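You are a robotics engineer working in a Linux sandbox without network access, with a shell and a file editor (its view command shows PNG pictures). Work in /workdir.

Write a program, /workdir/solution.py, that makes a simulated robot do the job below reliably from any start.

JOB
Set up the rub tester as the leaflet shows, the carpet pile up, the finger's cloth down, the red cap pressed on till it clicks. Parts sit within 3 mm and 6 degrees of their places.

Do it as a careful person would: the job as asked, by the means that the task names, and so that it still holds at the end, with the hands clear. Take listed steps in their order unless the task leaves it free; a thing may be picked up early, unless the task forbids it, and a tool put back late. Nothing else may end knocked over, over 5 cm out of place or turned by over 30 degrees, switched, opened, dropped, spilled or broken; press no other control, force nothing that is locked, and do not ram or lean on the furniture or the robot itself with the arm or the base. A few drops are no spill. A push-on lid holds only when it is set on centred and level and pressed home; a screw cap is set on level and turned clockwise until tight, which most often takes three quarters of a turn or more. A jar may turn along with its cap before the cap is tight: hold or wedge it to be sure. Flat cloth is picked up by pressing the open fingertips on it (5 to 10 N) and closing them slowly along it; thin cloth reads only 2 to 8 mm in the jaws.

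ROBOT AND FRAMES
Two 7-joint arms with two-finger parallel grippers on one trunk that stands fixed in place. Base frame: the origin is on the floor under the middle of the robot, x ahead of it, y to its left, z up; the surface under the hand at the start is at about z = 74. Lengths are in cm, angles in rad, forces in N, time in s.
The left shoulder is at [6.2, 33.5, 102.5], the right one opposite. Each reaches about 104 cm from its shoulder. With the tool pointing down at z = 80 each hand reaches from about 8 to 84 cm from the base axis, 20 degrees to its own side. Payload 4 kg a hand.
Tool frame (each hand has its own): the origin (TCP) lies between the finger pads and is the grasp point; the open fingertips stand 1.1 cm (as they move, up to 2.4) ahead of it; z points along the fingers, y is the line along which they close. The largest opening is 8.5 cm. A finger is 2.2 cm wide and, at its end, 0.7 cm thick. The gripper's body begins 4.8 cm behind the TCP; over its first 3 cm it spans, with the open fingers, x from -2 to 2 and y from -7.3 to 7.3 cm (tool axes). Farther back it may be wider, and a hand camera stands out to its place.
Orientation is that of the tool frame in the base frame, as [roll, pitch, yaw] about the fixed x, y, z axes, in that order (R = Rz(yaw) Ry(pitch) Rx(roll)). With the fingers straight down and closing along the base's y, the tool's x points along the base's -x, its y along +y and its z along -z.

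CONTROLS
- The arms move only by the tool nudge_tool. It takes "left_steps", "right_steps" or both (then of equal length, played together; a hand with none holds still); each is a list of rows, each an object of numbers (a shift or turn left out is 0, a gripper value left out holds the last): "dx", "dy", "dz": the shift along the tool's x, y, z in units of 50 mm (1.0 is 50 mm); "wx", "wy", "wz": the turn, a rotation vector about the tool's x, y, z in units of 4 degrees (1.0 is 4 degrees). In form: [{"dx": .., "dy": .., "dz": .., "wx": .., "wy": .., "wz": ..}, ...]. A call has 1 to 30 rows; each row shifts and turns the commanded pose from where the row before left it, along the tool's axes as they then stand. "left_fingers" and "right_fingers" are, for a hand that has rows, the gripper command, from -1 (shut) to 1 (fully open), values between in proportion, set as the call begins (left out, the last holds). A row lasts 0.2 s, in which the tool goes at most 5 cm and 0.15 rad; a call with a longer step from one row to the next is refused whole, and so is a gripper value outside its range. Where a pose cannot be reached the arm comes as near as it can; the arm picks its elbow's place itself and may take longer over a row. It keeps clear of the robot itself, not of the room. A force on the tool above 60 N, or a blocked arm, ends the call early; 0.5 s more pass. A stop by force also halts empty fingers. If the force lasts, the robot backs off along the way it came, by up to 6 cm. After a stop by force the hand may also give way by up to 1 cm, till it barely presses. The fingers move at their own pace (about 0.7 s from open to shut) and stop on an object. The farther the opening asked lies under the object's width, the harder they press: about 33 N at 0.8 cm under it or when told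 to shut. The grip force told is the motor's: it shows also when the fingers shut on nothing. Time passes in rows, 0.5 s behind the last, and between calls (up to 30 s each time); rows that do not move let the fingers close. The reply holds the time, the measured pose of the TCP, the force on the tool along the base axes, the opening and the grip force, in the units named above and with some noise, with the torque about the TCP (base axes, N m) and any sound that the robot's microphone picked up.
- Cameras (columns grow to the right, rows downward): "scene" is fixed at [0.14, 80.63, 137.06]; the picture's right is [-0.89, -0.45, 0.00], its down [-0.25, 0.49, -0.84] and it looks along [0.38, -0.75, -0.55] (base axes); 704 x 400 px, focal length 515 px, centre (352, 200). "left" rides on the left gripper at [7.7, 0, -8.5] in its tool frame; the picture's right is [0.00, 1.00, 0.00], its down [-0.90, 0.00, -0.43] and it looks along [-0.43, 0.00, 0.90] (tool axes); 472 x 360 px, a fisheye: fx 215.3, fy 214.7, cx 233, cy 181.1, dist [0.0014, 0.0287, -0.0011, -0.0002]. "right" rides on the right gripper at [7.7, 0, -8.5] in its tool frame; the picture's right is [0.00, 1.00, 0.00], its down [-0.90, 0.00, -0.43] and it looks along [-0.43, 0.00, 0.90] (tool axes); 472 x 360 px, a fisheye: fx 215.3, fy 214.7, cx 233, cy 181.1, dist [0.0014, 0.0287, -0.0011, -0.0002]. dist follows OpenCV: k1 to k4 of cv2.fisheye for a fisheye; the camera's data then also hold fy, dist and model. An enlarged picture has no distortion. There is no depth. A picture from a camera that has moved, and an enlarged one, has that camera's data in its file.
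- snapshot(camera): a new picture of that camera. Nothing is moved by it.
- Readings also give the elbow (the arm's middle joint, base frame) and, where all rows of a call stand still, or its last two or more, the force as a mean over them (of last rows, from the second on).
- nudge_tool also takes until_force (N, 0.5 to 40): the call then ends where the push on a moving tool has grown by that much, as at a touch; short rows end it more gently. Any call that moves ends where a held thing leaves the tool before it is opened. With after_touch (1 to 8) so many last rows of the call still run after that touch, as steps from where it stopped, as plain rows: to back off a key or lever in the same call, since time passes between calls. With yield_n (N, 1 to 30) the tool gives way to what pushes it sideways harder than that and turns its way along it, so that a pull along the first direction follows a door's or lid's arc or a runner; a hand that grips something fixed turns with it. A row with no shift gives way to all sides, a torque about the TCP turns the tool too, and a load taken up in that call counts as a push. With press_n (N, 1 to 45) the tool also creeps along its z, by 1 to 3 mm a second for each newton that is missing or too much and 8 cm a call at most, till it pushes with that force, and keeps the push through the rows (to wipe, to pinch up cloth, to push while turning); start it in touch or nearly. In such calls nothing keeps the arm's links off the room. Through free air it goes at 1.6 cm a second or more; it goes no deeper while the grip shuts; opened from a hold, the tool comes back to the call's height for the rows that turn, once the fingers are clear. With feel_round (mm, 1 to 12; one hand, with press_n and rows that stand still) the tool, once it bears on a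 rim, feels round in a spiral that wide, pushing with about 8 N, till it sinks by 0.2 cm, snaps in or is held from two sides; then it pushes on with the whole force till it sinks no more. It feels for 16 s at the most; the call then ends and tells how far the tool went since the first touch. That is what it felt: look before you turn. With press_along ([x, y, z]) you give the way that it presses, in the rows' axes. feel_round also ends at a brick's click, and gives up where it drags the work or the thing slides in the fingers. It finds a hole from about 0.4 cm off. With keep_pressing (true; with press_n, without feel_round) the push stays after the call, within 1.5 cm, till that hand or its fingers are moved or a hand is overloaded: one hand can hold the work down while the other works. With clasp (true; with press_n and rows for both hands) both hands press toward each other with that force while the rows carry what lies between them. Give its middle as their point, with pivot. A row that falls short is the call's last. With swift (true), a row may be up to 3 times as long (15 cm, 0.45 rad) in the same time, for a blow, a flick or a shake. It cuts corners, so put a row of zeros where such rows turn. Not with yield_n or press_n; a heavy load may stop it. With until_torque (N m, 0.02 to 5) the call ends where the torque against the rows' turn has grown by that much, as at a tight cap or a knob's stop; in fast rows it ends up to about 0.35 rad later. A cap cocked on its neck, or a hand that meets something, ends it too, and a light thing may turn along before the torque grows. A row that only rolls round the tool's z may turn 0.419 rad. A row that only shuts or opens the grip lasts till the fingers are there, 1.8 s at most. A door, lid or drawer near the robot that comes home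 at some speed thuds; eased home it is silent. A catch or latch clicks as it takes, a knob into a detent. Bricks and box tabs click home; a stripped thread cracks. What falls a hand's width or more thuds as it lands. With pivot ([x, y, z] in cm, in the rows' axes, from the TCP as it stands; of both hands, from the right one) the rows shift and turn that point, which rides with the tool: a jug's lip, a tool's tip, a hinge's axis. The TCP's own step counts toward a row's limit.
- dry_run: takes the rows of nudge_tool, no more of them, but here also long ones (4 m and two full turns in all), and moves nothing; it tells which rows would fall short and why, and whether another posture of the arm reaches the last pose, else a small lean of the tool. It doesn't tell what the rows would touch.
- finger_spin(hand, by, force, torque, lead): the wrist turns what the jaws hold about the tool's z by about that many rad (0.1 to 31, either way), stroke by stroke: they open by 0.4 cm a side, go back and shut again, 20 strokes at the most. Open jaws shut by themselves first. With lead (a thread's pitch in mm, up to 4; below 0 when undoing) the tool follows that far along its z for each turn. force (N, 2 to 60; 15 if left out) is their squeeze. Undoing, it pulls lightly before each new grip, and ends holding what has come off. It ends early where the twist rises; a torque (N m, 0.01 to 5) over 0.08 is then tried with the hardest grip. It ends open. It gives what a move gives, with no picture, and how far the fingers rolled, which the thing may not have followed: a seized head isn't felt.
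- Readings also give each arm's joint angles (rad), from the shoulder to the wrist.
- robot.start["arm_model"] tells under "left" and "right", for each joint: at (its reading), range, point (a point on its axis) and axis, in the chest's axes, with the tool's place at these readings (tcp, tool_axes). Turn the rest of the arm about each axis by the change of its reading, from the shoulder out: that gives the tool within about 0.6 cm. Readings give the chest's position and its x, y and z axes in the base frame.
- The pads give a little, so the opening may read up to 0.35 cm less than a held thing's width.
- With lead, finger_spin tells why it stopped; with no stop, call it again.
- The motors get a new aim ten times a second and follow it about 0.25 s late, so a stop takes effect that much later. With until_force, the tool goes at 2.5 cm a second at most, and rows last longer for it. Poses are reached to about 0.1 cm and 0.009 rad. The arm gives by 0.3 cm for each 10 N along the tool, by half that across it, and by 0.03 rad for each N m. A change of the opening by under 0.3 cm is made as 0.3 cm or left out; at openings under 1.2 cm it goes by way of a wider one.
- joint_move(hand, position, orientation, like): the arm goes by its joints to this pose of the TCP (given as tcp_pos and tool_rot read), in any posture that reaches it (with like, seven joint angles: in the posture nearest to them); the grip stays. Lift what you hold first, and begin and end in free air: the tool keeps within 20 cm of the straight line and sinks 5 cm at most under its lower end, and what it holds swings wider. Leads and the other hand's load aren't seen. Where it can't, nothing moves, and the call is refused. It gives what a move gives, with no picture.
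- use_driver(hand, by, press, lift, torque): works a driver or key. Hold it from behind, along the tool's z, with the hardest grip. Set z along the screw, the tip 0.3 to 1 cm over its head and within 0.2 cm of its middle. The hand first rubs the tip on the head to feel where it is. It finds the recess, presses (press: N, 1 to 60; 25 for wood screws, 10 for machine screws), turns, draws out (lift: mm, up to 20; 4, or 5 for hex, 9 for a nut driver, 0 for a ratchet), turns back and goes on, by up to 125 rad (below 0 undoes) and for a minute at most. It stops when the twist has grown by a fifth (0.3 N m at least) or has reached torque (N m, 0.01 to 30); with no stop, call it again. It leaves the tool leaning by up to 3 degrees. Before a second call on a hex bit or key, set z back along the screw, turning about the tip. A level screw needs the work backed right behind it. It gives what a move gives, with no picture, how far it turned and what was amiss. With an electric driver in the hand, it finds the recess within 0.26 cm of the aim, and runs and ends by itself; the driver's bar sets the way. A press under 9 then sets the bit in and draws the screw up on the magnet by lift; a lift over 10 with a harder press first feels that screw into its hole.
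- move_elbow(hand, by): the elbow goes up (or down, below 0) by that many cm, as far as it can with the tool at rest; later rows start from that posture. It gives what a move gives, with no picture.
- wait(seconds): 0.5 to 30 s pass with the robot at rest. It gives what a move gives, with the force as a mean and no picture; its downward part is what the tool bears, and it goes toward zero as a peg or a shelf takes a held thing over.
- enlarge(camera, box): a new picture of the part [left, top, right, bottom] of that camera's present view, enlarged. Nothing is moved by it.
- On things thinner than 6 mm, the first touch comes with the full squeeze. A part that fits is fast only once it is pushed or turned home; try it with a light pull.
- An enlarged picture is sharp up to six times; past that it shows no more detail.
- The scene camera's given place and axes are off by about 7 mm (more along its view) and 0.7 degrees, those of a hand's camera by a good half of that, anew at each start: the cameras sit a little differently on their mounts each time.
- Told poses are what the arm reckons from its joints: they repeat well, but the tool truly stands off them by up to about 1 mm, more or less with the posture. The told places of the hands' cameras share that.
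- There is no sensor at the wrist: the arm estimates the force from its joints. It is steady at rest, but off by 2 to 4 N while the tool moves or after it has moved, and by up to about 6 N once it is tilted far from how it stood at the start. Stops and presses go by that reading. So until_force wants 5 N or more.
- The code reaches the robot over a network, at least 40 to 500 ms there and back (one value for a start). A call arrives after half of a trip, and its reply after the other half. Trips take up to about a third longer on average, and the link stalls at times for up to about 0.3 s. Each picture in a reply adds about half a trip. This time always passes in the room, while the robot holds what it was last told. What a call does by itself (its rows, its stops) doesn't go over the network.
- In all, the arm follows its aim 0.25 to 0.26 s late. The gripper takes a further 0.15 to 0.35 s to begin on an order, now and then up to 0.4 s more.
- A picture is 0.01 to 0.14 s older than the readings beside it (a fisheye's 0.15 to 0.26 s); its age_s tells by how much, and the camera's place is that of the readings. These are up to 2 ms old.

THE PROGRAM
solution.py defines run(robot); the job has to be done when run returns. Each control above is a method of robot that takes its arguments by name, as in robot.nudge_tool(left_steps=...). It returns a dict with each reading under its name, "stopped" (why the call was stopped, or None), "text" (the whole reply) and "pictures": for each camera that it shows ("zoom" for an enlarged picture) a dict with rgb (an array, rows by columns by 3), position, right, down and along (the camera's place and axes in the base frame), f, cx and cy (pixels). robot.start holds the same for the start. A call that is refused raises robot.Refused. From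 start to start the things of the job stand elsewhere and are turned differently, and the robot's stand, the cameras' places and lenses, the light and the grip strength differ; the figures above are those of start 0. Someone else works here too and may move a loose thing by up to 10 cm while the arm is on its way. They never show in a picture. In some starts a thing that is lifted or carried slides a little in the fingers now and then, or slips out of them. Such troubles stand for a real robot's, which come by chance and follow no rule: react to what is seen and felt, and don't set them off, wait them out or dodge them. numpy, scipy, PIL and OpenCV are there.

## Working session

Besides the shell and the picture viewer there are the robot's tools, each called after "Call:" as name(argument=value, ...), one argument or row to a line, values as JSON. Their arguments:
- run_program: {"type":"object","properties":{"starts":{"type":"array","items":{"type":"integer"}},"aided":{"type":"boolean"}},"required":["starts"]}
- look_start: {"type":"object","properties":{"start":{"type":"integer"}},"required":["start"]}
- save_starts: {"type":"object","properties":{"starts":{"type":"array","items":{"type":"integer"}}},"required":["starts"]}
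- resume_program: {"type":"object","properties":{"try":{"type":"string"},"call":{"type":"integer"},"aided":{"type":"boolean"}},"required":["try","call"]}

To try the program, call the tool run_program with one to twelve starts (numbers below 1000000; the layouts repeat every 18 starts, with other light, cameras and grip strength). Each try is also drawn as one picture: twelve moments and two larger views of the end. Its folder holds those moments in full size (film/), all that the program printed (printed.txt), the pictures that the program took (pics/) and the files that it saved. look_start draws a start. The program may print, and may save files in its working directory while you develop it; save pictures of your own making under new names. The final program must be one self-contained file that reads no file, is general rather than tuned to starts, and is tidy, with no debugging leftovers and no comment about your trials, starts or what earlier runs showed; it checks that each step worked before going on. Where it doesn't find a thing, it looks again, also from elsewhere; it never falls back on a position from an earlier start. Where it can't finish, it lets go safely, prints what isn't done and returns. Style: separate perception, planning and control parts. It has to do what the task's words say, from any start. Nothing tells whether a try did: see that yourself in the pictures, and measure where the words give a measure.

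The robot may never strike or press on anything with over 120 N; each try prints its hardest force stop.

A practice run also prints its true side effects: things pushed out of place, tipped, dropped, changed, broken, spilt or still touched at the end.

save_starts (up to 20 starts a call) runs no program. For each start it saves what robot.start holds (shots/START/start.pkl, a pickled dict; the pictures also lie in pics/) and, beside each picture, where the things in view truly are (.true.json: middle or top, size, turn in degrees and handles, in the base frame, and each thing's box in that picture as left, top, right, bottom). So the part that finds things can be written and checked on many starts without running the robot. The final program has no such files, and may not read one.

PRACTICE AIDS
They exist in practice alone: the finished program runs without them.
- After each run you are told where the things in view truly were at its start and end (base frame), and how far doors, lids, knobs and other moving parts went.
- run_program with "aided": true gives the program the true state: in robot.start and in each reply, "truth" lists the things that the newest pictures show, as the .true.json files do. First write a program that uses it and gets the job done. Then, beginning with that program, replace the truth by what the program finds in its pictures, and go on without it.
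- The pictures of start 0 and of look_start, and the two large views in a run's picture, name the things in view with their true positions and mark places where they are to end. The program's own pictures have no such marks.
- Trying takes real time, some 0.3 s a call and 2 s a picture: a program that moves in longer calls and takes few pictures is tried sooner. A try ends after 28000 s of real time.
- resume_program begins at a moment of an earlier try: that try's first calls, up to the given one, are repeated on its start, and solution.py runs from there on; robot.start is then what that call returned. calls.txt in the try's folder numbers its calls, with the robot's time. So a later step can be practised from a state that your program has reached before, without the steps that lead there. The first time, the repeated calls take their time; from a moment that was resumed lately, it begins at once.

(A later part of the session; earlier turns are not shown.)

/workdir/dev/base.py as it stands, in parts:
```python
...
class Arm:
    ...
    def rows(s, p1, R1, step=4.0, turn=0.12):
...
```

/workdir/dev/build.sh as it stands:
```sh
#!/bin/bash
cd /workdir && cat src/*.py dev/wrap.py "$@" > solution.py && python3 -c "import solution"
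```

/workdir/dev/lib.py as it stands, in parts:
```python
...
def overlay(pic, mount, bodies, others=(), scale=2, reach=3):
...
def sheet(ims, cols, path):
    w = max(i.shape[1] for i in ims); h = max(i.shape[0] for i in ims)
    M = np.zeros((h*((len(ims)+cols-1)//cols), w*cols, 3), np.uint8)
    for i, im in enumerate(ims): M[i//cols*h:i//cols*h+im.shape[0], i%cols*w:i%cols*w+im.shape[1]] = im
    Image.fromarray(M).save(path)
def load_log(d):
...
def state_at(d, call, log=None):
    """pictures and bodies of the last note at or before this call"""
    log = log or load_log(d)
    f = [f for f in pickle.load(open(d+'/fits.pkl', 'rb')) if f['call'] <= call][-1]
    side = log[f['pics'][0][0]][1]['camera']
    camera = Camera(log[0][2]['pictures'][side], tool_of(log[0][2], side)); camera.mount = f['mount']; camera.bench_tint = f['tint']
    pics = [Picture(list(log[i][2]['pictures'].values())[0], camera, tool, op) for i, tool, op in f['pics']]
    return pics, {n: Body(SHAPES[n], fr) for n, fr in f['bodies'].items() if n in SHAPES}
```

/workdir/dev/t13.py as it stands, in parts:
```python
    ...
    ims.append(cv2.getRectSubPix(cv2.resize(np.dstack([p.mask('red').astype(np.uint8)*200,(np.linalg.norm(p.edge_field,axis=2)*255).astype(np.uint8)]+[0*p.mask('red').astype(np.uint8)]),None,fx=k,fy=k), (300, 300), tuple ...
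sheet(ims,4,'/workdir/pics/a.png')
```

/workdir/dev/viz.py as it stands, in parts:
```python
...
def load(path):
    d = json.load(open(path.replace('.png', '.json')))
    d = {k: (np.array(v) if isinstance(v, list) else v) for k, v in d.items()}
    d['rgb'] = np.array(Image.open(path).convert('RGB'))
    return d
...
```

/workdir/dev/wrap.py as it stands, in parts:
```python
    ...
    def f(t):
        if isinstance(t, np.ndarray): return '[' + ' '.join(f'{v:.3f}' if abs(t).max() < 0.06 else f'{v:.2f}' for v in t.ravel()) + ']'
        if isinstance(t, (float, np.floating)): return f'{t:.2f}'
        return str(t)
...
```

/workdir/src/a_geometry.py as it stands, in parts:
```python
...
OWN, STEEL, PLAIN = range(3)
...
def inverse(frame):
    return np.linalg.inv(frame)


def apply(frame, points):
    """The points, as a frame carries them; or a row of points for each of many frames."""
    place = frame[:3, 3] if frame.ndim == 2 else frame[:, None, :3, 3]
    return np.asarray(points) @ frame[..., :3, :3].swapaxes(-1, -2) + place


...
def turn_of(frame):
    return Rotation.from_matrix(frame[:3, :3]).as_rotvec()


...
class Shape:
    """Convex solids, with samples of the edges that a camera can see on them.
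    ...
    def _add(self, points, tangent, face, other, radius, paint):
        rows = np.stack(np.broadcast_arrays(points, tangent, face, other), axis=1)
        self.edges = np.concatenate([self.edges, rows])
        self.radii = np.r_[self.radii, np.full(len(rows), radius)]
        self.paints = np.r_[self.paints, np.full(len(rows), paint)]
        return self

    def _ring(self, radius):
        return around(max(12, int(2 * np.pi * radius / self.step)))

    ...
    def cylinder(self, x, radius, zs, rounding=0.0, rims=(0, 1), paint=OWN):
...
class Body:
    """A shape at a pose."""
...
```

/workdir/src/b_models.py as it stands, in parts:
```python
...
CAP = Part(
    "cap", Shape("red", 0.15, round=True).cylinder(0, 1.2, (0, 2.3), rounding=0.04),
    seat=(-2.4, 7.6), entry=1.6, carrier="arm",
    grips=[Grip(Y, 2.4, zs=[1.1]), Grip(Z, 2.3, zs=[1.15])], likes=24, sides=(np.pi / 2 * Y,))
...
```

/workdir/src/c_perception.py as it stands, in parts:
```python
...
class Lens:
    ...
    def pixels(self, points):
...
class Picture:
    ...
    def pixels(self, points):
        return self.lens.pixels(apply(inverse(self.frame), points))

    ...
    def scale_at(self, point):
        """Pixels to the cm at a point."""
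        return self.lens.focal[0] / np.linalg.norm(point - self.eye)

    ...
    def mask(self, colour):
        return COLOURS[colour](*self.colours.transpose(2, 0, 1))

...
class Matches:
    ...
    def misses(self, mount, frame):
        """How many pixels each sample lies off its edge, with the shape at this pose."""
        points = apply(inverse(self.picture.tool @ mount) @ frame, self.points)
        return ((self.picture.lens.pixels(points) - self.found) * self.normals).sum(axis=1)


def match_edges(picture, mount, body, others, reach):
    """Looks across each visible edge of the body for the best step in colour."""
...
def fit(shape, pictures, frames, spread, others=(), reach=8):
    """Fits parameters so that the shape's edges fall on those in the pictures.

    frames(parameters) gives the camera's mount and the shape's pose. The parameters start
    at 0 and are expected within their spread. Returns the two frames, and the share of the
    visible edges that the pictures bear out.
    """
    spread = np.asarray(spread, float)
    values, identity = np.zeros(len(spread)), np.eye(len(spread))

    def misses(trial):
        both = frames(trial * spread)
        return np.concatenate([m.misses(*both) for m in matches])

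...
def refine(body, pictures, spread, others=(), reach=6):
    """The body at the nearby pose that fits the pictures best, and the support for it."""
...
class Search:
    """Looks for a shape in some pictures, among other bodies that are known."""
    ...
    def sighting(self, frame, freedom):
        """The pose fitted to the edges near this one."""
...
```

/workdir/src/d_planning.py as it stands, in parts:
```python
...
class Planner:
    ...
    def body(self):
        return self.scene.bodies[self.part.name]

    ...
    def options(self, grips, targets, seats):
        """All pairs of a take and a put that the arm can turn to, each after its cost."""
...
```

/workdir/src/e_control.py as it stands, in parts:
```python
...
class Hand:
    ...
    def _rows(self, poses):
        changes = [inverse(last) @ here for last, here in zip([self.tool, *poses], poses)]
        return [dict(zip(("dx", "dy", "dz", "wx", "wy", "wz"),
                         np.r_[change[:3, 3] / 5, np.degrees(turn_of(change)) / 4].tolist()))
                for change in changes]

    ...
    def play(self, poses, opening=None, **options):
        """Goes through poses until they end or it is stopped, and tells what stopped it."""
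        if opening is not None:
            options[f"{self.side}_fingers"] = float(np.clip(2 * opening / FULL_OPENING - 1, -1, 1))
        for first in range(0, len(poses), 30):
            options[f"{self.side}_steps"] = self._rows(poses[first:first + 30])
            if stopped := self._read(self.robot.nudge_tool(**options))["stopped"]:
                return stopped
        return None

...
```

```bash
            return hand.move(goal, opening=opening)
        floor = max([scene.bench_z, *(scene.bodies[part.name].top for part in scene.loose)])
        points = np.r_[hand_points(FULL_OPENING), hand_points(0)]
        lifted, *onward = self.planner().passage(hand.tool, goal, points, floor, margin=1.5)
        if lifted[2, 3] > hand.tool[2, 3] + 0.3:
            hand.move(lifted, step=2.0)
        return hand.move(*onward, opening=opening)

    def release(self, width):
        """Opens the jaws a little and draws them off."""
        hand = self.hand
        hand.jaws(min(width + 0.8, FULL_OPENING))
        self.carried = None
        hand.move(hand.tool @ pose(-4 * Z), step=1.0)

    def withdraw(self):
        """Puts back whatever is still held, and raises the hand well clear of the bench."""
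        hand, transfer = self.hand, self.carried
        hand.rest()
        if transfer and hand.holds:
            self.carried = None
            back = transfer.start @ transfer.grasp
            with contextlib.suppress(*self.mishaps):
                self.carry(transfer, back)
                hand.feel(shifted(back, -1.5 * Z), force=6)
        if transfer:
            self.scene.bodies.pop(transfer.part.name, None)
        if hand.tool[2, 3] < self.BENCH_Z + 20:
            self.release(hand.opening)
            hand.move(at_height(hand.tool, self.BENCH_Z + 25), step=2.0)
        self.carried = None

    # ---- looking ----

    def survey(self, passes):
        pictures = []
        for yaw, places in passes:
            for place in places:
                self.travel(hovering((*place, self.BENCH_Z + 25), yaw))
                pictures += self.hand.enlarge([[45, 10, 245, 210], [221, 10, 421, 210]])
        return pictures

    def prepare(self):
        """Parks the other arm, finds the tester, calibrates on it, and finds the parts."""
        self.idle.unwind(hovering((35, -38, 110), -np.pi / 2))
        self.withdraw()
        self.hand.unwind(hovering((42, 34, 106), -np.pi / 2))
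        pictures = self.survey(self.PASSES if self.setbacks else self.PASSES[:2])
        tester = find_tester(pictures, self.BENCH_Z)
        if tester is None:
            raise Setback("the tester isn't to be seen")
        self.scene = Scene(self.calibrate(tester, pictures))
        self.review(pictures, closely=False)

    def calibrate(self, tester, pictures):
        """Finds how the camera sits on the hand, from the tester's look and its height."""
        hand, yaw = self.hand, yaw_of(tester.frame)
        hand.move(hovering(apply(tester.frame, (13, 0, 15)), yaw))
        views = hand.look(tester)
        tester, _ = fit_mount(tester, pictures + views)

        on_bed = hovering(apply(tester.frame, (BED_X, 0, BED_Z + fingertip(2.0))), yaw)
        hand.move(at_height(on_bed, hand.tool[2, 3]), opening=2.0)
        hand.move(shifted(on_bed, 2 * Z))
        if not hand.feel(shifted(on_bed, -2 * Z), force=6, step=0.2):
            raise Setback("the tester's bed isn't where it was seen")
        error = (hand.tool[2, 3] - on_bed[2, 3]) * Z
        tester = shift_mount(hand.camera, hand.tool, tester, error)

        above = hovering(apply(tester.frame, (12, 0, 15)), yaw + np.pi)
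        hand.move(at_height(hand.tool, above[2, 3]), step=2.0)
        hand.move(above, opening=FULL_OPENING)
        opposite = hand.look(tester)
        seen = Search(TESTER, opposite, [], tester.bottom).follow(tester, UPRIGHT, 1.0).body
        tester = shift_mount(hand.camera, views[0].tool, tester,
                             (seen.middle - tester.middle) * [0.5, 0.5, 0])
        tester, support = fit_mount(tester, pictures + views + opposite)
        note("calibrated", error[2], support, tester.frame[:3, 3], np.degrees(yaw_of(tester.frame)), hand.camera.mount[:3, 3])
        if support < 0.6:
            raise Setback("the tester doesn't look as it should")
        return tester

    def review(self, pictures, closely):
        """Brings the scene up to date, looking again from elsewhere where that isn't enough."""
        scene = self.scene
        found = scene.review(pictures)
        if len(scene.bodies) <= len(PARTS):
            found += scene.review(pictures + self.survey(self.PASSES[2:]))
        for part in found:
            if part in scene.loose and (closely or not scene.stands(scene.bodies[part.name])):
                self.inspect(part)
        self.surveyed = True

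    def inspect(self, part):
        """Looks closely at a part from three sides, to find how exactly it lies."""
        hand, scene, pictures = self.hand, self.scene, []
        body = scene.bodies[part.name]
        for yaw in hand.reach.bearing(body.frame) + np.array([1.2, 3.3, 5.4]):
            tool = hovering((*body.middle[:2], body.top + 8), yaw) @ pose(4 * X)
            if hand.reach.allows(tool):
                self.travel(tool)
                pictures += hand.look(body, margin=2.0)
        if pictures and not scene.locate(part, pictures, near=body.middle):
            del scene.bodies[part.name]

    def recover(self):
        self.withdraw()
        self.review(self.survey(self.PASSES[:2]), closely=True)

    def check_loose(self, part):
        """Makes sure that a part lies about where it was seen, and measures it anew."""
        if not self.scene.follow(part, self.hand.look(self.scene.bodies[part.name])):
            del self.scene.bodies[part.name]
            raise Setback(f"the {part.name} isn't where it was seen")

    def check_neighbours(self, part):
        """Makes sure that nothing else in view has been moved."""
        scene, pictures = self.scene, [self.hand.snapshot()]
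        gone = [other for other in scene.loose if other is not part and scene.is_gone(other, pictures)]
        note("neighbours")
        if gone and not self.surveyed:
            raise Setback(f"the {gone[0].name} has been moved")

    def check_held(self, transfer, held, *others):
        """The part's pose in the hand, and the pictures that it was measured in."""
        hand, scene, part = self.hand, self.scene, transfer.part
        hand.rest()
        scene.bodies[part.name] = Body(part.shape, hand.tool @ held)
        pictures = hand.look(scene.bodies[part.name], *others)
        if not (hand.holds and scene.follow_held(part, transfer.grip, pictures)):
            raise Setback(f"the {part.name} isn't in the hand as it was taken")
        return inverse(hand.tool) @ scene.bodies[part.name].frame, pictures

    def check_fitted(self, part):
        """Looks whether a part that was just let go sits where it should."""
        scene = self.scene
        self.travel(at_height(self.hand.tool, scene.bench_z + 14))
        scene.bodies[part.name] = scene.seat_of(part)
        pictures = self.hand.look(scene.bodies[part.name], scene.bodies["tester"])
        if not (scene.align(pictures, part.name) and scene.is_in_place(part)):
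            del scene.bodies[part.name]
            raise Setback(f"the {part.name} doesn't sit in its place")
        gone = [other for other in scene.fitted if scene.is_gone(other, pictures)]
        note("fitted", part.name)
        if gone:
            raise Setback(f"the {gone[0].name} has left its place")

    def check_all(self):
        """Looks at the finished tester from both ends."""
        scene, pictures = self.scene, []
        for x, turn in ((8, 0), (14, np.pi)):
            self.travel(hovering(apply(scene.origin, (x, -4, 18)), yaw_of(scene.origin) + turn))
            pictures += self.hand.look(*scene.bodies.values())
        scene.align(pictures)
        for part in PARTS:
            scene.measure(part.name, pictures, (0.1, 0.1, 0.1, 0.01, 0.01, 0.03))
            if scene.is_gone(part, pictures) or not scene.is_in_place(part):
                scene.fitted.discard(part)
        note("final", len(scene.fitted))
        if len(scene.fitted) < len(PARTS):
            raise Setback("the tester isn't complete")

    # ---- handling ----

    def advance(self):
        """Takes the next step, and tells whether there is none left."""
        scene = self.scene
        part = next((part for part in PARTS if part not in scene.fitted), None)
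        if part is None:
            self.check_all()
            return True
        if part.name not in scene.bodies:
            raise Setback(f"the {part.name} isn't to be seen")
        if scene.is_in_place(part):
            if part is CAP and not self.clicked:
                self.press_cap()
            scene.fitted.add(part)
            self.setbacks = 0
            return False
        moving = self.planner(part).blocker() or part
        if moving is CAP and self.clicked:
            return True
        scene.fitted.discard(moving)
        move = self.approach(moving, seats=moving is part)
        self.surveyed = False
        if isinstance(move, Drag):
            self.drag(move)
        else:
            self.transfer(move)
        return False

    def approach(self, part, seats):
        """Plans a move, and brings the hand over the part, making sure that the plan holds."""
        hand, scene = self.hand, self.scene
        for _ in range(3):
            planned = scene.bodies[part.name]
            moves = self.planner(part).moves(seats, whim=0.3 * self.setbacks)
            move = next((move for move in moves if hand.reaches(move.stops)), None)
            if move is None:
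                del scene.bodies[part.name]
                raise Setback(f"there is no way to take the {part.name}")
            note("plan", part.name, describe(move, scene))
            self.travel(move.stops[0], getattr(move, "opening", FULL_OPENING))
            self.check_neighbours(part)
            self.check_loose(part)
            if scene.bodies[part.name].offset(planned) < 0.5:
                return move
        raise Setback(f"the {part.name} keeps looking different")

    def transfer(self, transfer):
        hand, scene, part = self.hand, self.scene, transfer.part
        self.take(transfer)
        self.carry(transfer, transfer.target @ transfer.grasp)
        if transfer.seats:
            self.insert(transfer)
            self.release(transfer.grip.width)
            self.check_fitted(part)
        else:
            self.set_down(transfer)
            self.release(transfer.grip.width)
            scene.bodies[part.name] = Body(part.shape, transfer.target)
            self.inspect(part)

    def take(self, transfer):
        """Grips the part, and notes how it was taken in the transfer."""
        hand, scene, part, grip = self.hand, self.scene, transfer.part, transfer.grip

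        def latest():
            frames = likenesses(part, scene.bodies[part.name].frame)
            return frames[np.abs(frames - transfer.start)[:, :3, :3].sum(axis=(1, 2)).argmin()]

        tool = latest() @ transfer.grasp
        above = max(3, scene.bodies[part.name].top + 3.5 - tool[2, 3])
        hand.move(shifted(tool, above * backward(tool)))
        self.check_loose(part)
        start = latest()
        tool = start @ transfer.grasp
        if hand.feel(tool, force=8, step=0.5):
            del scene.bodies[part.name]
            raise Setback("the fingers met something")
        hand.settle(tool)
        self.carried = transfer
        hand.jaws(max(0, grip.width - 1))
        note("grip", hand.opening, hand.tool[:3, 3] - tool[:3, 3], hand.force)
        grasp = inverse(start) @ hand.tool
        transfer.grasp = shifted(grasp, grip.axis * (transfer.grasp - grasp)[:3, 3])
        transfer.start = start
        if not hand.holds or abs(hand.opening - grip.width + 0.15) > 0.4:
            self.release(hand.opening)
            del scene.bodies[part.name]
            raise Setback(f"the jaws missed the {part.name}")

    def carry(self, transfer, goal):
        """Lifts the held part, and takes it over a goal, no higher than it has to."""
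        hand, part, held = self.hand, transfer.part, inverse(transfer.grasp)
        self.scene.bodies[part.name] = Body(part.shape, hand.tool @ held)
        planner = self.planner(part)
        if (way := planner.way_out()).any():
            hand.move(shifted(hand.tool, 0.4 * Z), step=0.5)
            hand.feel(shifted(hand.tool, way), force=15, step=0.5)
        points = np.r_[apply(held, part.shape.skin), hand_points(transfer.grip.width)]
        lifted, *onward = planner.passage(hand.tool, goal, points, self.scene.bench_z, margin=1.5)
        hand.move(lifted, step=1.5)
        hand.move(*onward, step=2.5)

    def set_down(self, transfer):
        """Lowers the held part until the bench bears it."""
        hand, held = self.hand, inverse(transfer.grasp)
        for _ in range(2):
            held, _ = self.check_held(transfer, held)
            goal = transfer.target @ inverse(held)
            if not self.planner(transfer.part).can_put(transfer.grip, shifted(goal, 0.15 * Z)):
                goal = shifted(hand.tool, (goal - hand.tool)[2, 3] * Z)
            hand.move(shifted(goal, 1.2 * Z), step=1.0)
        hand.feel(shifted(goal, -0.8 * Z), force=5, step=0.2)
        note("set down", hand.tool[:3, 3] - goal[:3, 3], hand.force)

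    def line_up(self, transfer, held, above):
        """Brings the held part over its seat, measures both, and returns the part's pose in the hand."""
        hand, scene, part = self.hand, self.scene, transfer.part
        goal = scene.seat_of(part).frame @ inverse(held)
        hand.move(shifted(goal, (part.entry + above) * Z), step=1.0)
        held, pictures = self.check_held(transfer, held, scene.bodies["tester"])
        scene.align(pictures, None if part.carrier == "tester" else part.carrier)
        return held

    def insert(self, transfer):
        """Lowers the held part onto its seat, and tries again where it lands too high."""
        hand, scene, part, held = self.hand, self.scene, transfer.part, inverse(transfer.grasp)
        for attempt in range(4):
            for above in (1.2, 0.5):
                held = self.line_up(transfer, held, above)
            goal = scene.seat_of(part).frame @ inverse(held)
            if not self.planner(part).can_put(transfer.grip, shifted(goal, 0.15 * Z)):
                raise Setback(f"the {part.name} has turned too far in the hand")
            hand.settle(shifted(goal, (part.entry + 0.3) * Z))
            hand.heard = ""
            hand.feel(shifted(goal, -0.8 * Z), force=10, step=0.25)
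            note("down", hand.tool[:3, 3] - goal[:3, 3], hand.force, hand.heard)
            if attempt and hand.holds and hand.tool[2, 3] - goal[2, 3] > self.SEATED:
                hand.play([hand.tool] * 5, press_n=8, feel_round=3)
                hand.rest()
                note("felt round", hand.tool[:3, 3] - goal[:3, 3], hand.force)
            if not hand.holds:
                raise Setback(f"the {part.name} left the hand")
            if part is CAP and hand.tool[2, 3] - goal[2, 3] < 0.8:
                hand.feel(shifted(hand.tool, -1.8 * Z), force=32, step=0.2)
                self.clicked = "snap" in hand.heard
                note("pressed", hand.tool[:3, 3] - goal[:3, 3], hand.force, hand.heard)
            if hand.tool[2, 3] - goal[2, 3] < self.SEATED:
                return
            hand.move(at_height(hand.tool, goal[2, 3] + part.entry + 1.2), step=1.0)
        raise Setback(f"the {part.name} doesn't go home")

    def press_cap(self):
        """Presses the cap, which sits on its pin, home with the shut fingertips."""
        hand, scene = self.hand, self.scene
        top = apply(scene.bodies[CAP.name].frame, CAP.shape.size[2] * Z)
        touch = hovering(top + fingertip(0) * Z, yaw_of(scene.origin))
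        self.travel(shifted(touch, 2 * Z), opening=0)
        hand.settle(shifted(touch, 1 * Z))
        hand.heard = ""
        pressed = hand.feel(shifted(touch, -2.5 * Z), force=38, step=0.2)
        home = pressed and hand.tool[2, 3] < touch[2, 3] + 0.1
        self.clicked = "snap" in hand.heard or (home and self.setbacks > 1)
        note("pressed", hand.tool[:3, 3] - touch[:3, 3], hand.force, hand.heard)
        hand.move(shifted(touch, 4 * Z), step=1.0)
        if not self.clicked:
            raise Setback("the cap didn't click")
        self.check_fitted(CAP)

    def drag(self, drag):
        hand, scene, part = self.hand, self.scene, drag.part
        hand.move(shifted(drag.touch, 2 * Z), opening=0)
        if hand.feel(shifted(drag.touch, -0.8 * Z), force=5, step=0.2):
            hand.play(hand.reach.line(hand.tool, shifted(hand.tool, drag.way), 0.4), press_n=6)
        note("dragged", hand.tool[:3, 3] - drag.touch[:3, 3], hand.force)
        del scene.bodies[part.name]
        self.recover()


def run(robot):
    undone = Job(robot).run()
    if undone:
        print("Not done: not in place are the", ", ".join(part.name for part in undone))
E
sed -i 's/^import heapq$/import contextlib\nimport heapq/' src/a_geometry.py
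sed -i 's/^        self.scene = None$/        self.scene = None\n        self.troubled = False   # whether the last step failed/' src/e_control.py
python3 - <<'E'
p='/workdir/dev/wrap.py'; s=open(p).read()
s=s.replace("_LOG = []\n","_LOG = []; _GONE = []\n")
s=s.replace("    with open('notes.txt', 'a')","    if _GONE: line += ' {' + ', '.join(_GONE) + '}'; _GONE.clear()\n    with open('notes.txt', 'a')")
s=s.replace("if odd: note('TEXT', ' | '.join(odd)[:400])","if odd and (n != 'dry_run' or any('short' in q for q in r)): note('TEXT', ' | '.join(odd)[:200])")
s=s.replace("'changed by as much' not in l]","'changed by as much' not in l and not l.startswith('stopped: the push')]")
s+='''
def describe(m, scene):
    o = inverse(scene.origin)
    if isinstance(m, Drag): return f'DRAG at {np.round(apply(o, m.touch[:3,3]),1)} way {np.round(o[:3,:3] @ m.way,1)}'
    lean = [round(np.degrees(np.arccos(-(e @ m.grasp)[2,2]))) for e in (m.start, m.target)]
    return f"{'seat' if m.seats else 'REST'+str(np.round(apply(o @ m.target, m.part.shape.centre),0)) + ' tilt %d' % np.degrees(tilt_of(m.target))} grip {m.part.grips.index(m.grip)} at {np.round(m.grasp[:3,3],1)} lean {lean} open {m.opening:.1f}"
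'''
open(p,'w').write(s)
p='/workdir/dev/lib.py'; s=open(p).read()
s=s.replace("def note(*a): pass","_GONE = []\ndef note(*a): pass")
open(p,'w').write(s)
E
grep -h "stopped" runs/010_start*/notes.txt | cut -c1-200 | sort | uniq -c | sort -rn | head -5; dev/build.sh
```

```text
      1 #98 TEXT stopped in row 7 (left hand): the held thing left the tool; the commanded pose is now the measured one
      1 #98 SETBACK frame stopped in row 7 (left hand): the held thing left the tool; the commanded pose is now the measured one [57.95 4.15 84.20]
      1 #294 TEXT stopped in row 7 (left hand): the held thing left the tool; the commanded pose is now the measured one
      1 #294 SETBACK cap stopped in row 7 (left hand): the held thing left the tool; the commanded pose is now the measured one [54.42 33.79 87.50]
      1 #176 TEXT stopped in row 4 (left hand): the held thing left the tool; the commanded pose is now the measured one
```

```bash
cd /workdir && python3 - <<'E'
p='src/e_control.py'; s=open(p).read()
s=s.replace('''        for first in range(0, len(poses), 30):
            options[f"{self.side}_steps"] = self._rows(poses[first:first + 30])
''','''        rows = self._rows(poses)
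        for first in range(0, len(rows), 30):
            options[f"{self.side}_steps"] = rows[first:first + 30]
''')
open(p,'w').write(s)
E
dev/build.sh
```

```text
(no output)
```

Call:
run_program(
  starts=[1],
)

```text
start 1: the program ran to its end; ended at 702 s after 411 calls; force stops 0; side effects: none; picture: runs/014_start1/film.png
truly, at the start (base frame, cm): purple carpet specimen middle [44.2, -1.6, 74.5], turned 149.0 degrees; hold-down frame middle [43.1, 13.4, 74.4], turned -24.0 degrees; crank block middle [47.8, 43.7, 76.1], turned -102.0 degrees; rubbing arm middle [36.4, 39.8, 74.5], turned 97.0 degrees; rubbing finger middle [49.5, 26.8, 77.8], turned -114.0 degrees; blue ring weight middle [58.9, 41.3, 75.1], turned 72.0 degrees; red retaining cap middle [36.3, 24.8, 75.2], turned -177.0 degrees; green tube plug middle [33.6, -20.3, 74.7], turned 179.0 degrees; green tube plug middle [41.6, -20.3, 74.7], turned 179.0 degrees; yellow tube plug middle [49.6, -20.3, 74.7], turned 179.0 degrees
truly, at the end (base frame, cm): purple carpet specimen middle [58.4, 11.5, 77.5], turned -90.0 degrees; hold-down frame middle [58.5, 11.5, 78.4], turned 90.0 degrees; crank block middle [58.5, 32.5, 81.1], turned -91.0 degrees; rubbing arm middle [58.6, 24.0, 81.1], turned -90.0 degrees; rubbing finger middle [49.5, 26.8, 77.8], turned -114.0 degrees; blue ring weight middle [58.9, 41.3, 75.1], turned 72.0 degrees; red retaining cap middle [35.7, 24.1, 75.2], turned 169.0 degrees; blue tube plug middle [37.6, -38.3, 74.7], turned 179.0 degrees; blue tube plug middle [45.6, -38.3, 74.7], turned 179.0 degrees; green tube plug middle [33.6, -20.3, 74.7], turned 179.0 degrees; green tube plug middle [41.6, -20.3, 74.7], turned 179.0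 degrees; yellow tube plug middle [49.6, -20.3, 74.7], turned 179.0 degrees
solution.py:2000: RuntimeWarning: invalid value encountered in arccos
  lean = [round(np.degrees(np.arccos(-(e @ m.grasp)[2,2]))) for e in (m.start, m.target)]
CRASH
```

```bash
cd /workdir && cut -c1-230 runs/014_start1/notes.txt
```

```text
#29 tester 0.68 0.88 [58.51 32.06 73.91]
#42 calibrated 0.06 0.93 [58.46 32.05 73.97] -89.94 [8.02 -0.22 -8.36]
#42 locate carpet 1.00 156/198
#42    at [33.56 -14.33 0.40] [0.00 0.00 1.00]
#42 locate arm 0.99 268/288
#42    at [-7.77 -22.08 0.50] [0.00 0.00 1.00]
#42 locate cap 0.96 41/55 0.30 -49/48 1.00 44/55
#42    at [7.22 -22.19 1.14] [0.00 0.00 1.00]
#42 locate weight 0.99 57/83 0.15 -83/59 0.99 60/86
#42    at [-9.22 0.46 1.10] [0.00 0.00 1.00]
#42 locate frame 0.99 363/450
#42    at [18.57 -15.38 0.45] [0.00 0.00 1.00]
#42 locate block 0.95 74/142 0.33 -71/146 0.99 77/141
#42    at [-11.70 -10.65 0.80] [0.00 0.00 1.00]
#42 locate finger 0.93 53/129 0.16 -29/78 0.79 32/87
#55 locate finger 0.94 72/198 0.16 -59/168 0.94 73/198
#56 plan carpet seat grip 0 at [-0.   0.   2.3] lean [0, 0] open 7.2 {car 286/310, arm 495/544, cap 80/91, wei 101/120, fra 608/771, blo 142/254}
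#60 neighbours {fra 22/42, blo 2/14, arm 0/0, cap 0/0, wei 0/0}
#61 follow carpet 0.99 47/38 0.06
#65 follow carpet 0.95 44/38 0.01
#76 grip 5.00 [0.024 -0.012 -0.005] [1.40 -1.00 0.30]
#82 held carpet 1.00 49/55 [-0.033 -0.009 0.002] [0.001 -0.009 -0.000]
#82   measure tester 0.94 [-0.004 0.012 0.016] [0.000 0.000 -0.001]
#86 held carpet 0.96 47/57 [-0.01 0.03 0.11] [0.001 -0.002 0.002]
#86   measure tester 0.91 [-0.006 -0.016 -0.010] [0.000 0.000 0.000]
#91 down [0.03 -0.03 0.12] [0.70 -0.20 1.50]   
#99   measure tester 0.90 [0.003 0.054 -0.024] [0.000 0.000 -0.002]
#99   measure carpet 0.98 [20.56 -0.09 3.04] [0.000 0.000 -0.001]
#99 fitted carpet
#100 plan frame seat grip 0 at [-0.   0.   2.1] lean [0, 0] open 8.0
#104 neighbours {blo 19/31, arm 1/3, cap 5/6, wei 0/0}
#105 follow frame 0.98 77/79 0.06
#109 follow frame 0.99 72/79 0.06
#121 grip 5.80 [-0.019 -0.007 0.036] [0.50 0.60 2.70]
#127 held frame 1.00 77/96 [-0.010 -0.002 0.043] [0.002 -0.001 -0.002]
#127   measure tester 0.86 [-0.036 -0.045 0.001] [0.000 0.000 0.002]
#131 held frame 1.00 82/98 [-0.003 0.003 -0.003] [0.000 -0.001 -0.000]
#131   measure tester 0.86 [0.027 -0.016 0.001] [0.000 0.000 -0.000]
#141 down [0.06 -0.04 0.04] [-0.10 0.10 -1.50]   
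#148   measure tester 0.96 [0.003 0.051 0.001] [0.000 0.000 -0.001]
#148   measure frame 0.98 [20.54 0.04 4.02] [0.000 0.000 0.002]
#148 fitted frame {car 0/0}
#149 plan block seat grip 0 at [-0.   0.   2.6] lean [0, 0] open 5.0
#153 neighbours {arm 51/53, cap 4/5, wei 23/22}
#154 follow block 0.94 39/34 0.08
#157 follow block 0.94 40/34 0.08
#169 grip 2.80 [-0.001 0.011 -0.028] [1.30 -0.30 1.30]
#175 held block 0.97 19/31 [-0.01 0.00 0.12] [-0.000 0.030 0.001]
#175   measure tester 0.75 [0.048 -0.034 0.002] [0.000 0.000 0.000]
#178 held block 0.97 21/32 [-0.008 0.003 0.015] [-0.000 -0.001 0.000]
#178   measure tester 0.72 [-0.023 0.001 0.006] [0.000 0.000 0.000]
#180 down [0.07 0.05 0.16] [1.00 -0.90 1.40]   
#188   measure tester 0.86 [0.027 0.004 0.008] [0.000 0.000 0.001]
#188   measure block 0.91 [-0.36 0.06 5.00] [0.000 0.000 -0.002]
#188 fitted block {fra 45/70, car 0/0}
#189 plan arm seat grip 0 at [-0.   0.   2.5] lean [0, 0] open 5.2
#192 neighbours {cap 9/6, wei 8/21}
#193 follow arm 1.00 76/74 0.03
#198 follow arm 1.00 89/76 0.04
#209 grip 3.00 [0.041 0.040 -0.009] [0.30 -0.60 0.00]
#215 held arm 1.00 75/68 [0.035 -0.003 0.010] [0.003 0.001 -0.000]
#215   measure tester 0.95 [-0.053 -0.000 -0.008] [0.000 0.000 -0.000]
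#215   measure block 0.00 [-0.36 0.06 5.00] [0.000 0.000 -0.002]
#220 held arm 0.93 88/72 [-0.00 -0.05 0.09] [-0.14 0.00 -0.00]
#220   measure tester 0.83 [0.026 -0.000 -0.002] [0.000 0.000 -0.000]
#220   measure block 0.00 [-0.36 0.06 5.00] [0.000 0.000 -0.002]
#230 down [-0.05 -0.05 0.24] [0.30 -0.10 1.30]   
#238   measure tester 0.98 [-0.001 0.025 -0.000] [0.000 0.000 -0.001]
#238   measure arm 1.00 [7.99 0.06 6.61] [0.000 0.000 -0.001]
#238 fitted arm {blo 6/6, fra 57/62, car 0/0}
#239 plan cap seat grip 0 at [-0.  0.  3.] lean [0, 0] open 4.6
#243 neighbours {wei 0/0}
#244 follow cap 0.77 17/12 0.04
#247 follow cap 0.85 18/12 0.10
#255 grip 2.36 [0.05 0.08 -0.01] [0.70 -0.90 1.00]
#260 held cap 0.91 10/10 [-0.83 0.02 1.27] [0.06 -0.84 0.02]
#260   measure tester 0.73 [-0.004 -0.013 0.000] [0.000 0.000 -0.000]
#260   measure arm 1.00 [7.96 0.07 6.62] [0.000 0.000 0.002]
#263 held cap 0.83 13/10 [0.02 -0.14 -1.05] [-0.17 0.05 0.02]
#263   measure tester 0.00 [0.000 0.000 0.000] [0.000 0.000 0.000]
#263   measure arm 1.00 [7.96 0.08 6.62] [0.000 0.000 0.000]
#263 SETBACK the cap has turned too far in the hand [58.66 33.29 85.85]
#299 locate cap 0.97 42/56
#299    at [7.89 -22.41 1.14] [0.00 0.00 1.00]
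#299 locate finger 0.94 54/129 0.50 -21/47 0.76 33/90
#299 locate carpet 0.77 0/86 0.00 -4/7 0.57 28/97 {car -5/10}
#299 locate block 0.00 2/8 0.98 4/52 0.58 8/88 {arm 181/239, wei 70/84, fra 165/280, blo 6/50}
#312 locate finger 0.94 70/198 0.45 -44/104 0.94 71/198
#312 locate carpet 0.72 -19/170 0.00 -4/7 0.64 -10/139 {car -5/10}
#312 locate block 0.00 3/9 0.98 2/71 0.77 13/45 {arm 321/468, cap 83/92, wei 103/120, fra 294/502, blo 14/72}
#322 locate cap 0.84 53/36 0.00 0/0 0.84 52/36
#322    at [7.90 -22.36 1.14] [0.00 0.00 1.00]
#323 plan cap seat grip 0 at [-0.  0.  3.] lean [0, 0] open 4.6
#327 neighbours {wei 0/0}
#328 follow cap 0.76 17/12 0.02
#331 follow cap 0.73 16/12 0.03
#343 grip 2.36 [0.02 0.01 0.07] [-0.20 -1.00 0.40]
#348 held cap 0.61 10/12 [-0.64 -0.02 1.05] [-0.02 -0.73 0.02]
#348   measure tester 0.71 [-0.013 -0.026 0.002] [0.000 0.000 0.000]
#348   measure arm 1.00 [7.95 0.08 6.63] [0.000 0.000 0.002]
#351 held cap 0.90 15/12 [0.06 0.08 -0.41] [0.08 -0.05 -0.01]
#351   measure tester 0.97 [0.017 0.016 0.001] [0.000 0.000 0.000]
#351   measure arm 0.96 [7.95 0.11 6.64] [0.000 0.000 -0.000]
#351 SETBACK the cap has turned too far in the hand [58.68 33.30 85.89]
#387 locate cap 0.98 42/54
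#387    at [7.95 -22.79 1.14] [0.00 0.00 1.00]
#387 locate finger 0.94 53/130 0.49 -21/46 0.94 54/130
#387 locate carpet 0.68 -4/94 0.00 -4/6 0.71 30/84 {car -5/10}
#387 locate block 0.00 2/6 0.98 9/57 0.49 -7/99 {arm 181/243, wei 71/82, fra 160/283, blo 11/58}
#400 locate finger 0.95 71/199 0.46 -45/103 0.68 54/150
#400 locate carpet 0.60 -14/196 0.00 -4/6 0.68 4/159 {car -5/10}
#400 locate block 0.00 1/6 0.98 10/84 0.93 14/58 {arm 318/470, cap 81/90, wei 104/118, fra 278/506, blo 17/87}
#410 locate cap 0.86 52/36 0.00 0/0 0.85 51/36
#410    at [7.95 -22.78 1.14] [0.00 0.00 1.00]
#411 CRASH Traceback (most recent call last):
  File "solution.py", line 1965, in run
    try: _run(robot)
         ~~~~^^^^^^^
  File "solution.py", line 1931, in run
    undone = Job(robot).run()
  File "solution.py", line 1569, in run
    if self.advance():
       ~~~~~~~~~~~~^^
  File "solution.py", line 1772, in advance
    move = self.approach(moving, seats=moving is part)
  File "solution.py", line 1790, in approach
    note("plan", part.name, describe(move, scene))
                            ~~~~~~~~^^^^^^^^^^^^^
  File "solution.py", line 2000, in describe
    lean = [round(np.degrees(np.arccos(-(e @ m.grasp)[2,2]))) for e in (m.start, m.target)]
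            ~~~~~^^^^^^^^^^^^^^^^^^^^^^^^^^^^^^^^^^^^^^^^^^^^
ValueError: cannot convert float NaN to integer

#411 cpu 354.29
```

```bash
cd /workdir && cat > dev/t14.py <<'E'
exec(open('/workdir/dev/lib.py').read())
d='/workdir/runs/014_start1'; log=load_log(d); ims=[]
for call in (260,348):
    pics,bodies=state_at(d,call,log)
    fs=[f for f in pickle.load(open(d+'/fits.pkl','rb')) if f['call']==call]
    b=Body(CAP.shape,fs[0]['bodies']['cap']); bodies.pop('cap')
    s=Search(CAP.shape,pics,list(bodies.values()),74,True)
    e=s.sighting(b.frame,np.array([1,0,1,0,1,0])); print('expected',e.support,e.score,e.shown,turn_of(inverse(b.frame)@e.body.frame),e.body.middle-b.middle)
    w=Body(CAP.shape,fs[1]['bodies']['cap'])
    c=b.middle; p=min(pics,key=lambda p:np.linalg.norm(p.pixels(c)-236)); print(p.scale_at(c))
    k=150/(p.scale_at(c)*3)
    for bb in (e.body,w): ims.append(cv2.getRectSubPix(overlay(p,p.camera.mount,[bb],list(bodies.values()),scale=k),(300,300),tuple(map(float,p.pixels(c)*k))))
    v=s.views[pics.index(p)]
    ims.append(cv2.getRectSubPix(cv2.resize(np.dstack([p.mask('red').astype(np.uint8)*200,(np.linalg.norm(v.edges,axis=2)*255).astype(np.uint8)]+[((v.depth<100)*(v.depth*10)).astype(np.uint8)]),None,fx=k,fy=k), (300, 300), tuple(map(float, p.pixels(c)*k))))
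sheet(ims,3,'/workdir/pics/a.png')
E
python3 dev/t14.py
```

```text
expected 1.0 7.375090117572894 7.8 [-4.97139156e-20 -1.57210554e-01  5.78367262e-20] [ 0.00782153 -0.0214208  -0.0914643 ]
24.292265141830136
expected 1.0 6.442735865848072 6.45 [-9.72887426e-20 -1.38334266e-01  1.78257552e-19] [ 0.01087453  0.01524748 -0.11011678]
24.473151427041177
```

View /workdir/pics/a.png

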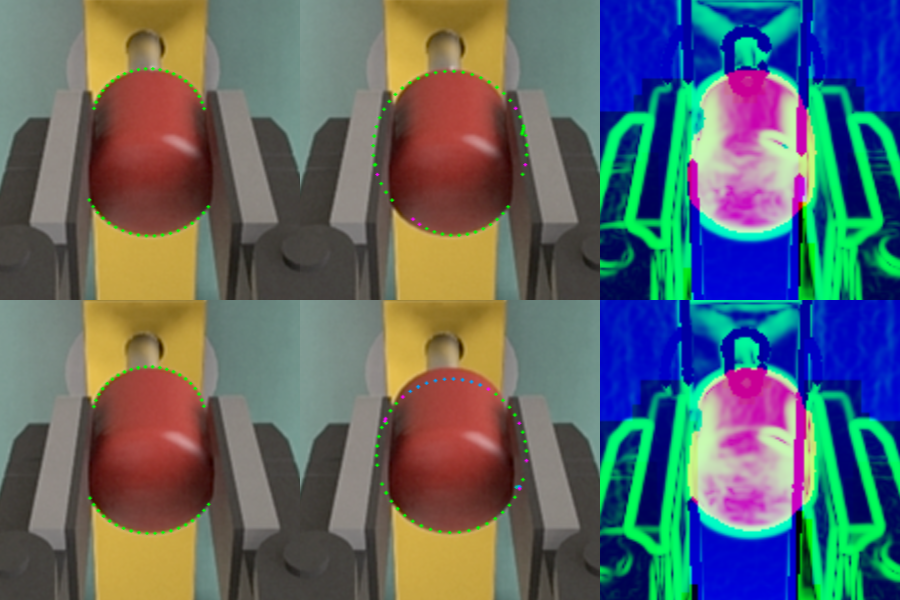

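```bash
cd /workdir && grep -H " held " runs/009_*/notes.txt runs/010_*/notes.txt | grep -v TEXT | grep -v SETBACK | awk '{print}' | cut -c6-120 | python3 -c "
import sys,re
for l in sys.stdin:
    v=[list(map(float,x.split())) for x in re.findall(r'\[([^\]]*)\]',l)]
    if len(v)>=2 and (max(map(abs,v[0]))>0.12 or max(map(abs,v[1]))>0.03): print(l.rstrip())
"; grep -c " held " runs/010_*/notes.txt; grep -h "cap" shots/0/pics/000_scene.true.json | head -3; python3 -c "
import json
for t in json.load(open('/workdir/shots/0/pics/000_scene.true.json'))['things']: print(t)"
```

```text
009_start0/notes.txt:#56 held carpet 0.91 [-0.40 0.05 0.30] [0.001 -0.002 0.001] 4.99
009_start0/notes.txt:#159 held block 0.96 [0.031 0.019 -0.003] [0.001 0.031 -0.008] 2.81
010_start1/notes.txt:#242 held cap 1.00 [-0.14 -0.02 0.01] [-0.00 -0.19 -0.00] 2.36
010_start1/notes.txt:#257 held cap 1.00 [-0.14 -0.01 0.02] [-0.000 -0.014 -0.000] 2.36
010_start1/notes.txt:#291 held finger 0.98 [-0.06 0.04 -0.17] [-0.016 -0.024 -0.011] 1.60
010_start2/notes.txt:#58 held carpet 0.91 [0.04 0.00 -0.13] [0.001 0.007 -0.001] 5.00
010_start2/notes.txt:#62 held carpet 0.94 [0.52 -0.00 -0.13] [-0.000 -0.039 0.004] 5.00
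010_start2/notes.txt:#69 held carpet 0.96 [0.14 0.01 0.08] [0.000 -0.026 -0.002] 5.00
010_start3/notes.txt:#67 held carpet 0.93 [0.55 -0.05 0.07] [-0.001 -0.040 0.003] 4.99
010_start3/notes.txt:#214 held block 0.99 [0.037 -0.005 0.005] [-0.000 0.035 0.004] 2.81
010_start3/notes.txt:#220 held block 0.97 [0.13 0.02 -0.16] [-0.001 0.025 0.000] 2.81
010_start4/notes.txt:#55 held carpet 0.94 [0.61 0.05 -0.20] [0.001 -0.041 -0.018] 4.99
010_start4/notes.txt:#68 held carpet 0.93 [0.42 -0.01 0.03] [0.000 -0.040 -0.001] 4.99
010_start4/notes.txt:#118 held frame 1.00 [-0.009 -0.001 -0.007] [0.002 -0.042 -0.001] 5.80
010_start4/notes.txt:#149 held block 0.99 [0.051 0.021 -0.026] [0.000 0.034 -0.000] 2.81
010_start4/notes.txt:#163 held block 0.99 [0.11 0.00 -0.13] [-0.000 0.026 -0.002] 2.81
010_start4/notes.txt:#229 held cap 1.00 [-0.13 0.02 -0.03] [0.00 -0.20 0.00] 2.37
010_start4/notes.txt:#242 held cap 0.99 [-0.00 0.00 -0.46] [0.00 -0.19 0.00] 2.37
runs/010_start1/notes.txt:21
runs/010_start2/notes.txt:5
runs/010_start3/notes.txt:18
runs/010_start4/notes.txt:21
{"time_s": 0.0, "things": [{"name": "purple carpet specimen", "centre": [47.1, -12.5, 74.5], "size": [13.0, 5.0, 1.0], "yaw": 145.0, "tilt": 0, "foot_top_z": [74.0, 75.0], "box": [330, 163, 374, 196]}, {"name": "hold-down frame", "centre": [29.8, -2.0, 74.4], "size": [16.8, 5.8, 0.9], "yaw": -82.0, "tilt": 0, "foot_top_z": [74.0, 74.9], "box": [378, 196, 425, 249]}, {"name": "crank block", "centre": [39.1, 34.4, 76.1], "size": [6.0, 2.8, 4.2], "yaw": -95.0, "tilt": 0, "foot_top_z": [74.0, 78.2], "box": [245, 304, 283, 341]}, {"name": "rubbing arm", "centre": [30.5, 26.4, 74.5], "size": [23.4, 3.0, 1.0], "yaw": -91.0, "tilt": 0, "foot_top_z": [74.0, 75.0], "box": [289, 263, 374, 365]}, {"name": "rubbing finger", "centre": [44.4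, 9.4, 77.8], "size": [1.6, 1.6, 7.6], "yaw": -80.0, "tilt": 0, "foot_top_z": [74.0, 81.6], "box": [309, 202, 318, 236]}, {"name": "blue ring weight", "centre": [45.0, 39.7, 75.1], "size": [4.6, 4.4, 2.2], "yaw": -85.0, "tilt": 0, "foot_top_z": [74.0, 76.2], "box": [197, 316, 229, 347]}, {"name": "red retaining cap", "centre": [25.7, 19.0, 75.2], "size": [2.4, 2.4, 2.5], "yaw": 162.0, "tilt": 0, "foot_top_z": [74.0, 76.5], "box": [373, 278, 387, 297]}, {"name": "green tube plug", "centre": [36.6, -25.3, 74.7], "size": [1.5, 1.5, 4.8], "yaw": 179.0, "tilt": 90, "foot_top_z": [73.9, 75.6], "box": [408, 158, 418, 169]}, {"name": "yellow tube plug", "centre": [44.6, -25.3, 74.7], "size": [1.5, 1.5, 4.8], "yaw": 179.0, "tilt": 90, "foot_top_z": [73.9, 75.6], "box": [378, 151, 388, 162]}, {"name": "green tube plug", "centre": [28.6, -25.3, 74.7], "size": [1.5, 1.5, 4.8], "yaw": 179.0, "tilt": 90, "foot_top_z": [73.9, 75.6]}, {"name": "leaflet", "centre": [72.3, 10.2, 87.3], "size": [42.0, 19.3, 26.5], "yaw": -94.0, "tilt": 0, "foot_top_z": [74.0, 100.5], "box": [64, 54, 294, 270]}]}
{'name': 'purple carpet specimen', 'centre': [47.1, -12.5, 74.5], 'size': [13.0, 5.0, 1.0], 'yaw': 145.0, 'tilt': 0, 'foot_top_z': [74.0, 75.0], 'box': [330, 163, 374, 196]}
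{'name': 'hold-down frame', 'centre': [29.8, -2.0, 74.4], 'size': [16.8, 5.8, 0.9], 'yaw': -82.0, 'tilt': 0, 'foot_top_z': [74.0, 74.9], 'box': [378, 196, 425, 249]}
{'name': 'crank block', 'centre': [39.1, 34.4, 76.1], 'size': [6.0, 2.8, 4.2], 'yaw': -95.0, 'tilt': 0, 'foot_top_z': [74.0, 78.2], 'box': [245, 304, 283, 341]}
{'name': 'rubbing arm', 'centre': [30.5, 26.4, 74.5], 'size': [23.4, 3.0, 1.0], 'yaw': -91.0, 'tilt': 0, 'foot_top_z': [74.0, 75.0], 'box': [289, 263, 374, 365]}
{'name': 'rubbing finger', 'centre': [44.4, 9.4, 77.8], 'size': [1.6, 1.6, 7.6], 'yaw': -80.0, 'tilt': 0, 'foot_top_z': [74.0, 81.6], 'box': [309, 202, 318, 236]}
{'name': 'blue ring weight', 'centre': [45.0, 39.7, 75.1], 'size': [4.6, 4.4, 2.2], 'yaw': -85.0, 'tilt': 0, 'foot_top_z': [74.0, 76.2], 'box': [197, 316, 229, 347]}
{'name': 'red retaining cap', 'centre': [25.7, 19.0, 75.2], 'size': [2.4, 2.4, 2.5], 'yaw': 162.0, 'tilt': 0, 'foot_top_z': [74.0, 76.5], 'box': [373, 278, 387, 297]}
{'name': 'green tube plug', 'centre': [36.6, -25.3, 74.7], 'size': [1.5, 1.5, 4.8], 'yaw': 179.0, 'tilt': 90, 'foot_top_z': [73.9, 75.6], 'box': [408, 158, 418, 169]}
{'name': 'yellow tube plug', 'centre': [44.6, -25.3, 74.7], 'size': [1.5, 1.5, 4.8], 'yaw': 179.0, 'tilt': 90, 'foot_top_z': [73.9, 75.6], 'box': [378, 151, 388, 162]}
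{'name': 'green tube plug', 'centre': [28.6, -25.3, 74.7], 'size': [1.5, 1.5, 4.8], 'yaw': 179.0, 'tilt': 90, 'foot_top_z': [73.9, 75.6]}
{'name': 'leaflet', 'centre': [72.3, 10.2, 87.3], 'size': [42.0, 19.3, 26.5], 'yaw': -94.0, 'tilt': 0, 'foot_top_z': [74.0, 100.5], 'box': [64, 54, 294, 270]}
```

```bash
cd /workdir && cat > dev/t15.py <<'E'
exec(open('/workdir/dev/lib.py').read())
from scipy.optimize import least_squares
sets=[]
d='/workdir/runs/014_start1'; log=load_log(d)
for call,held in ((244,0),(247,0),(260,1),(322,0),(328,0),(331,0),(348,1),(410,0)):
    pics,bodies=state_at(d,call,log)
    fs=[f for f in pickle.load(open(d+'/fits.pkl','rb')) if f['call']==call]
    fr=fs[0]['bodies']['cap']; bodies.pop('cap'); sets.append((pics,fr,list(bodies.values()),held))
def shape(r,z0,z1,r0,r1):
    s=Shape('red',0.15,round=True).cylinder(0,r,(z0,z1-r1+r0),rounding=r0,rims=(0,))
    out=s._ring(r); s._add(z1*Z+(r-r1)*out-r1*Z,np.cross(Z,out),Z,out,r1,OWN); s.solids[0][-1,3]=z1-0.3*r1
    return s
import itertools
res=[]
for z1,r1,r0 in itertools.product((2.2,2.3,2.4,2.5),(0.04,0.15,0.3,0.5),(0.04,0.15)):
    sh=shape(1.2,0,z1,r0,r1); out=[]; rots=[]
    for pics,fr,others,held in sets:
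        b,sup=refine(Body(sh,fr),pics,(0.15,0.15,0.01,0,0,0),others)
        ms=[match_edges(p,p.camera.mount,b,others,6) for p in pics]
        e=np.concatenate([m.misses(m.picture.camera.mount,b.frame)/m.picture.scale_at(b.middle) for m in ms]); out.append(np.mean(np.minimum(abs(e),0.15)))
        if held:
            b2,_=refine(Body(sh,fr),pics,(0.15,0.05,0.15,0,0.1,0),others); rots.append((round(turn_of(inverse(fr)@b2.frame)[1],2),np.round((inverse(fr)@b.frame)[0,3],2)))
    res.append((np.mean(out),z1,r1,r0,np.round(out,3),rots))
for r in sorted(res,key=lambda r:r[0])[:8]+res[8:9]: print(round(r[0],4),*r[1:4],r[4],[tuple(map(float,x)) for x in r[5]])
ims=[]
for pics,fr,others,held in sets[3:4]:
    for p in pics:
        c=apply(fr,[0,0,1.15]); k=150/(p.scale_at(c)*2.2); ims.append(cv2.getRectSubPix(overlay(p,p.camera.mount,[Body(CAP.shape,fr)],others,scale=k),(300,300),tuple(map(float,p.pixels(c)*k))))
sheet(ims,3,'/workdir/pics/a.png')
E
python3 dev/t15.py
```

```text
0.0063 2.4 0.5 0.04 [0.007 0.005 0.007 0.007 0.007 0.005 0.006 0.007] [(-0.02, 0.08), (-0.01, 0.02)]
0.0067 2.3 0.3 0.04 [0.006 0.004 0.013 0.004 0.007 0.004 0.01  0.007] [(-0.04, 0.06), (-0.02, 0.01)]
0.0079 2.2 0.15 0.04 [0.009 0.005 0.012 0.005 0.01  0.005 0.01  0.008] [(-0.04, 0.07), (-0.03, 0.01)]
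0.0101 2.5 0.5 0.15 [0.007 0.005 0.021 0.007 0.009 0.006 0.017 0.009] [(-0.04, 0.01), (-0.03, -0.04)]
0.0102 2.3 0.3 0.15 [0.009 0.01  0.011 0.012 0.009 0.009 0.011 0.011] [(-0.0, 0.04), (0.01, -0.02)]
0.0106 2.2 0.15 0.15 [0.008 0.009 0.014 0.012 0.009 0.009 0.013 0.011] [(-0.01, 0.04), (0.0, -0.02)]
0.0119 2.4 0.5 0.15 [0.008 0.006 0.018 0.013 0.009 0.007 0.019 0.014] [(0.02, 0.05), (0.03, -0.01)]
0.0134 2.2 0.04 0.15 [0.013 0.009 0.019 0.01  0.015 0.011 0.017 0.013] [(-0.05, 0.01), (-0.04, -0.04)]
0.0401 2.3 0.04 0.04 [0.031 0.032 0.057 0.034 0.031 0.034 0.065 0.038] [(-0.15, -0.05), (-0.13, 0.01)]
```

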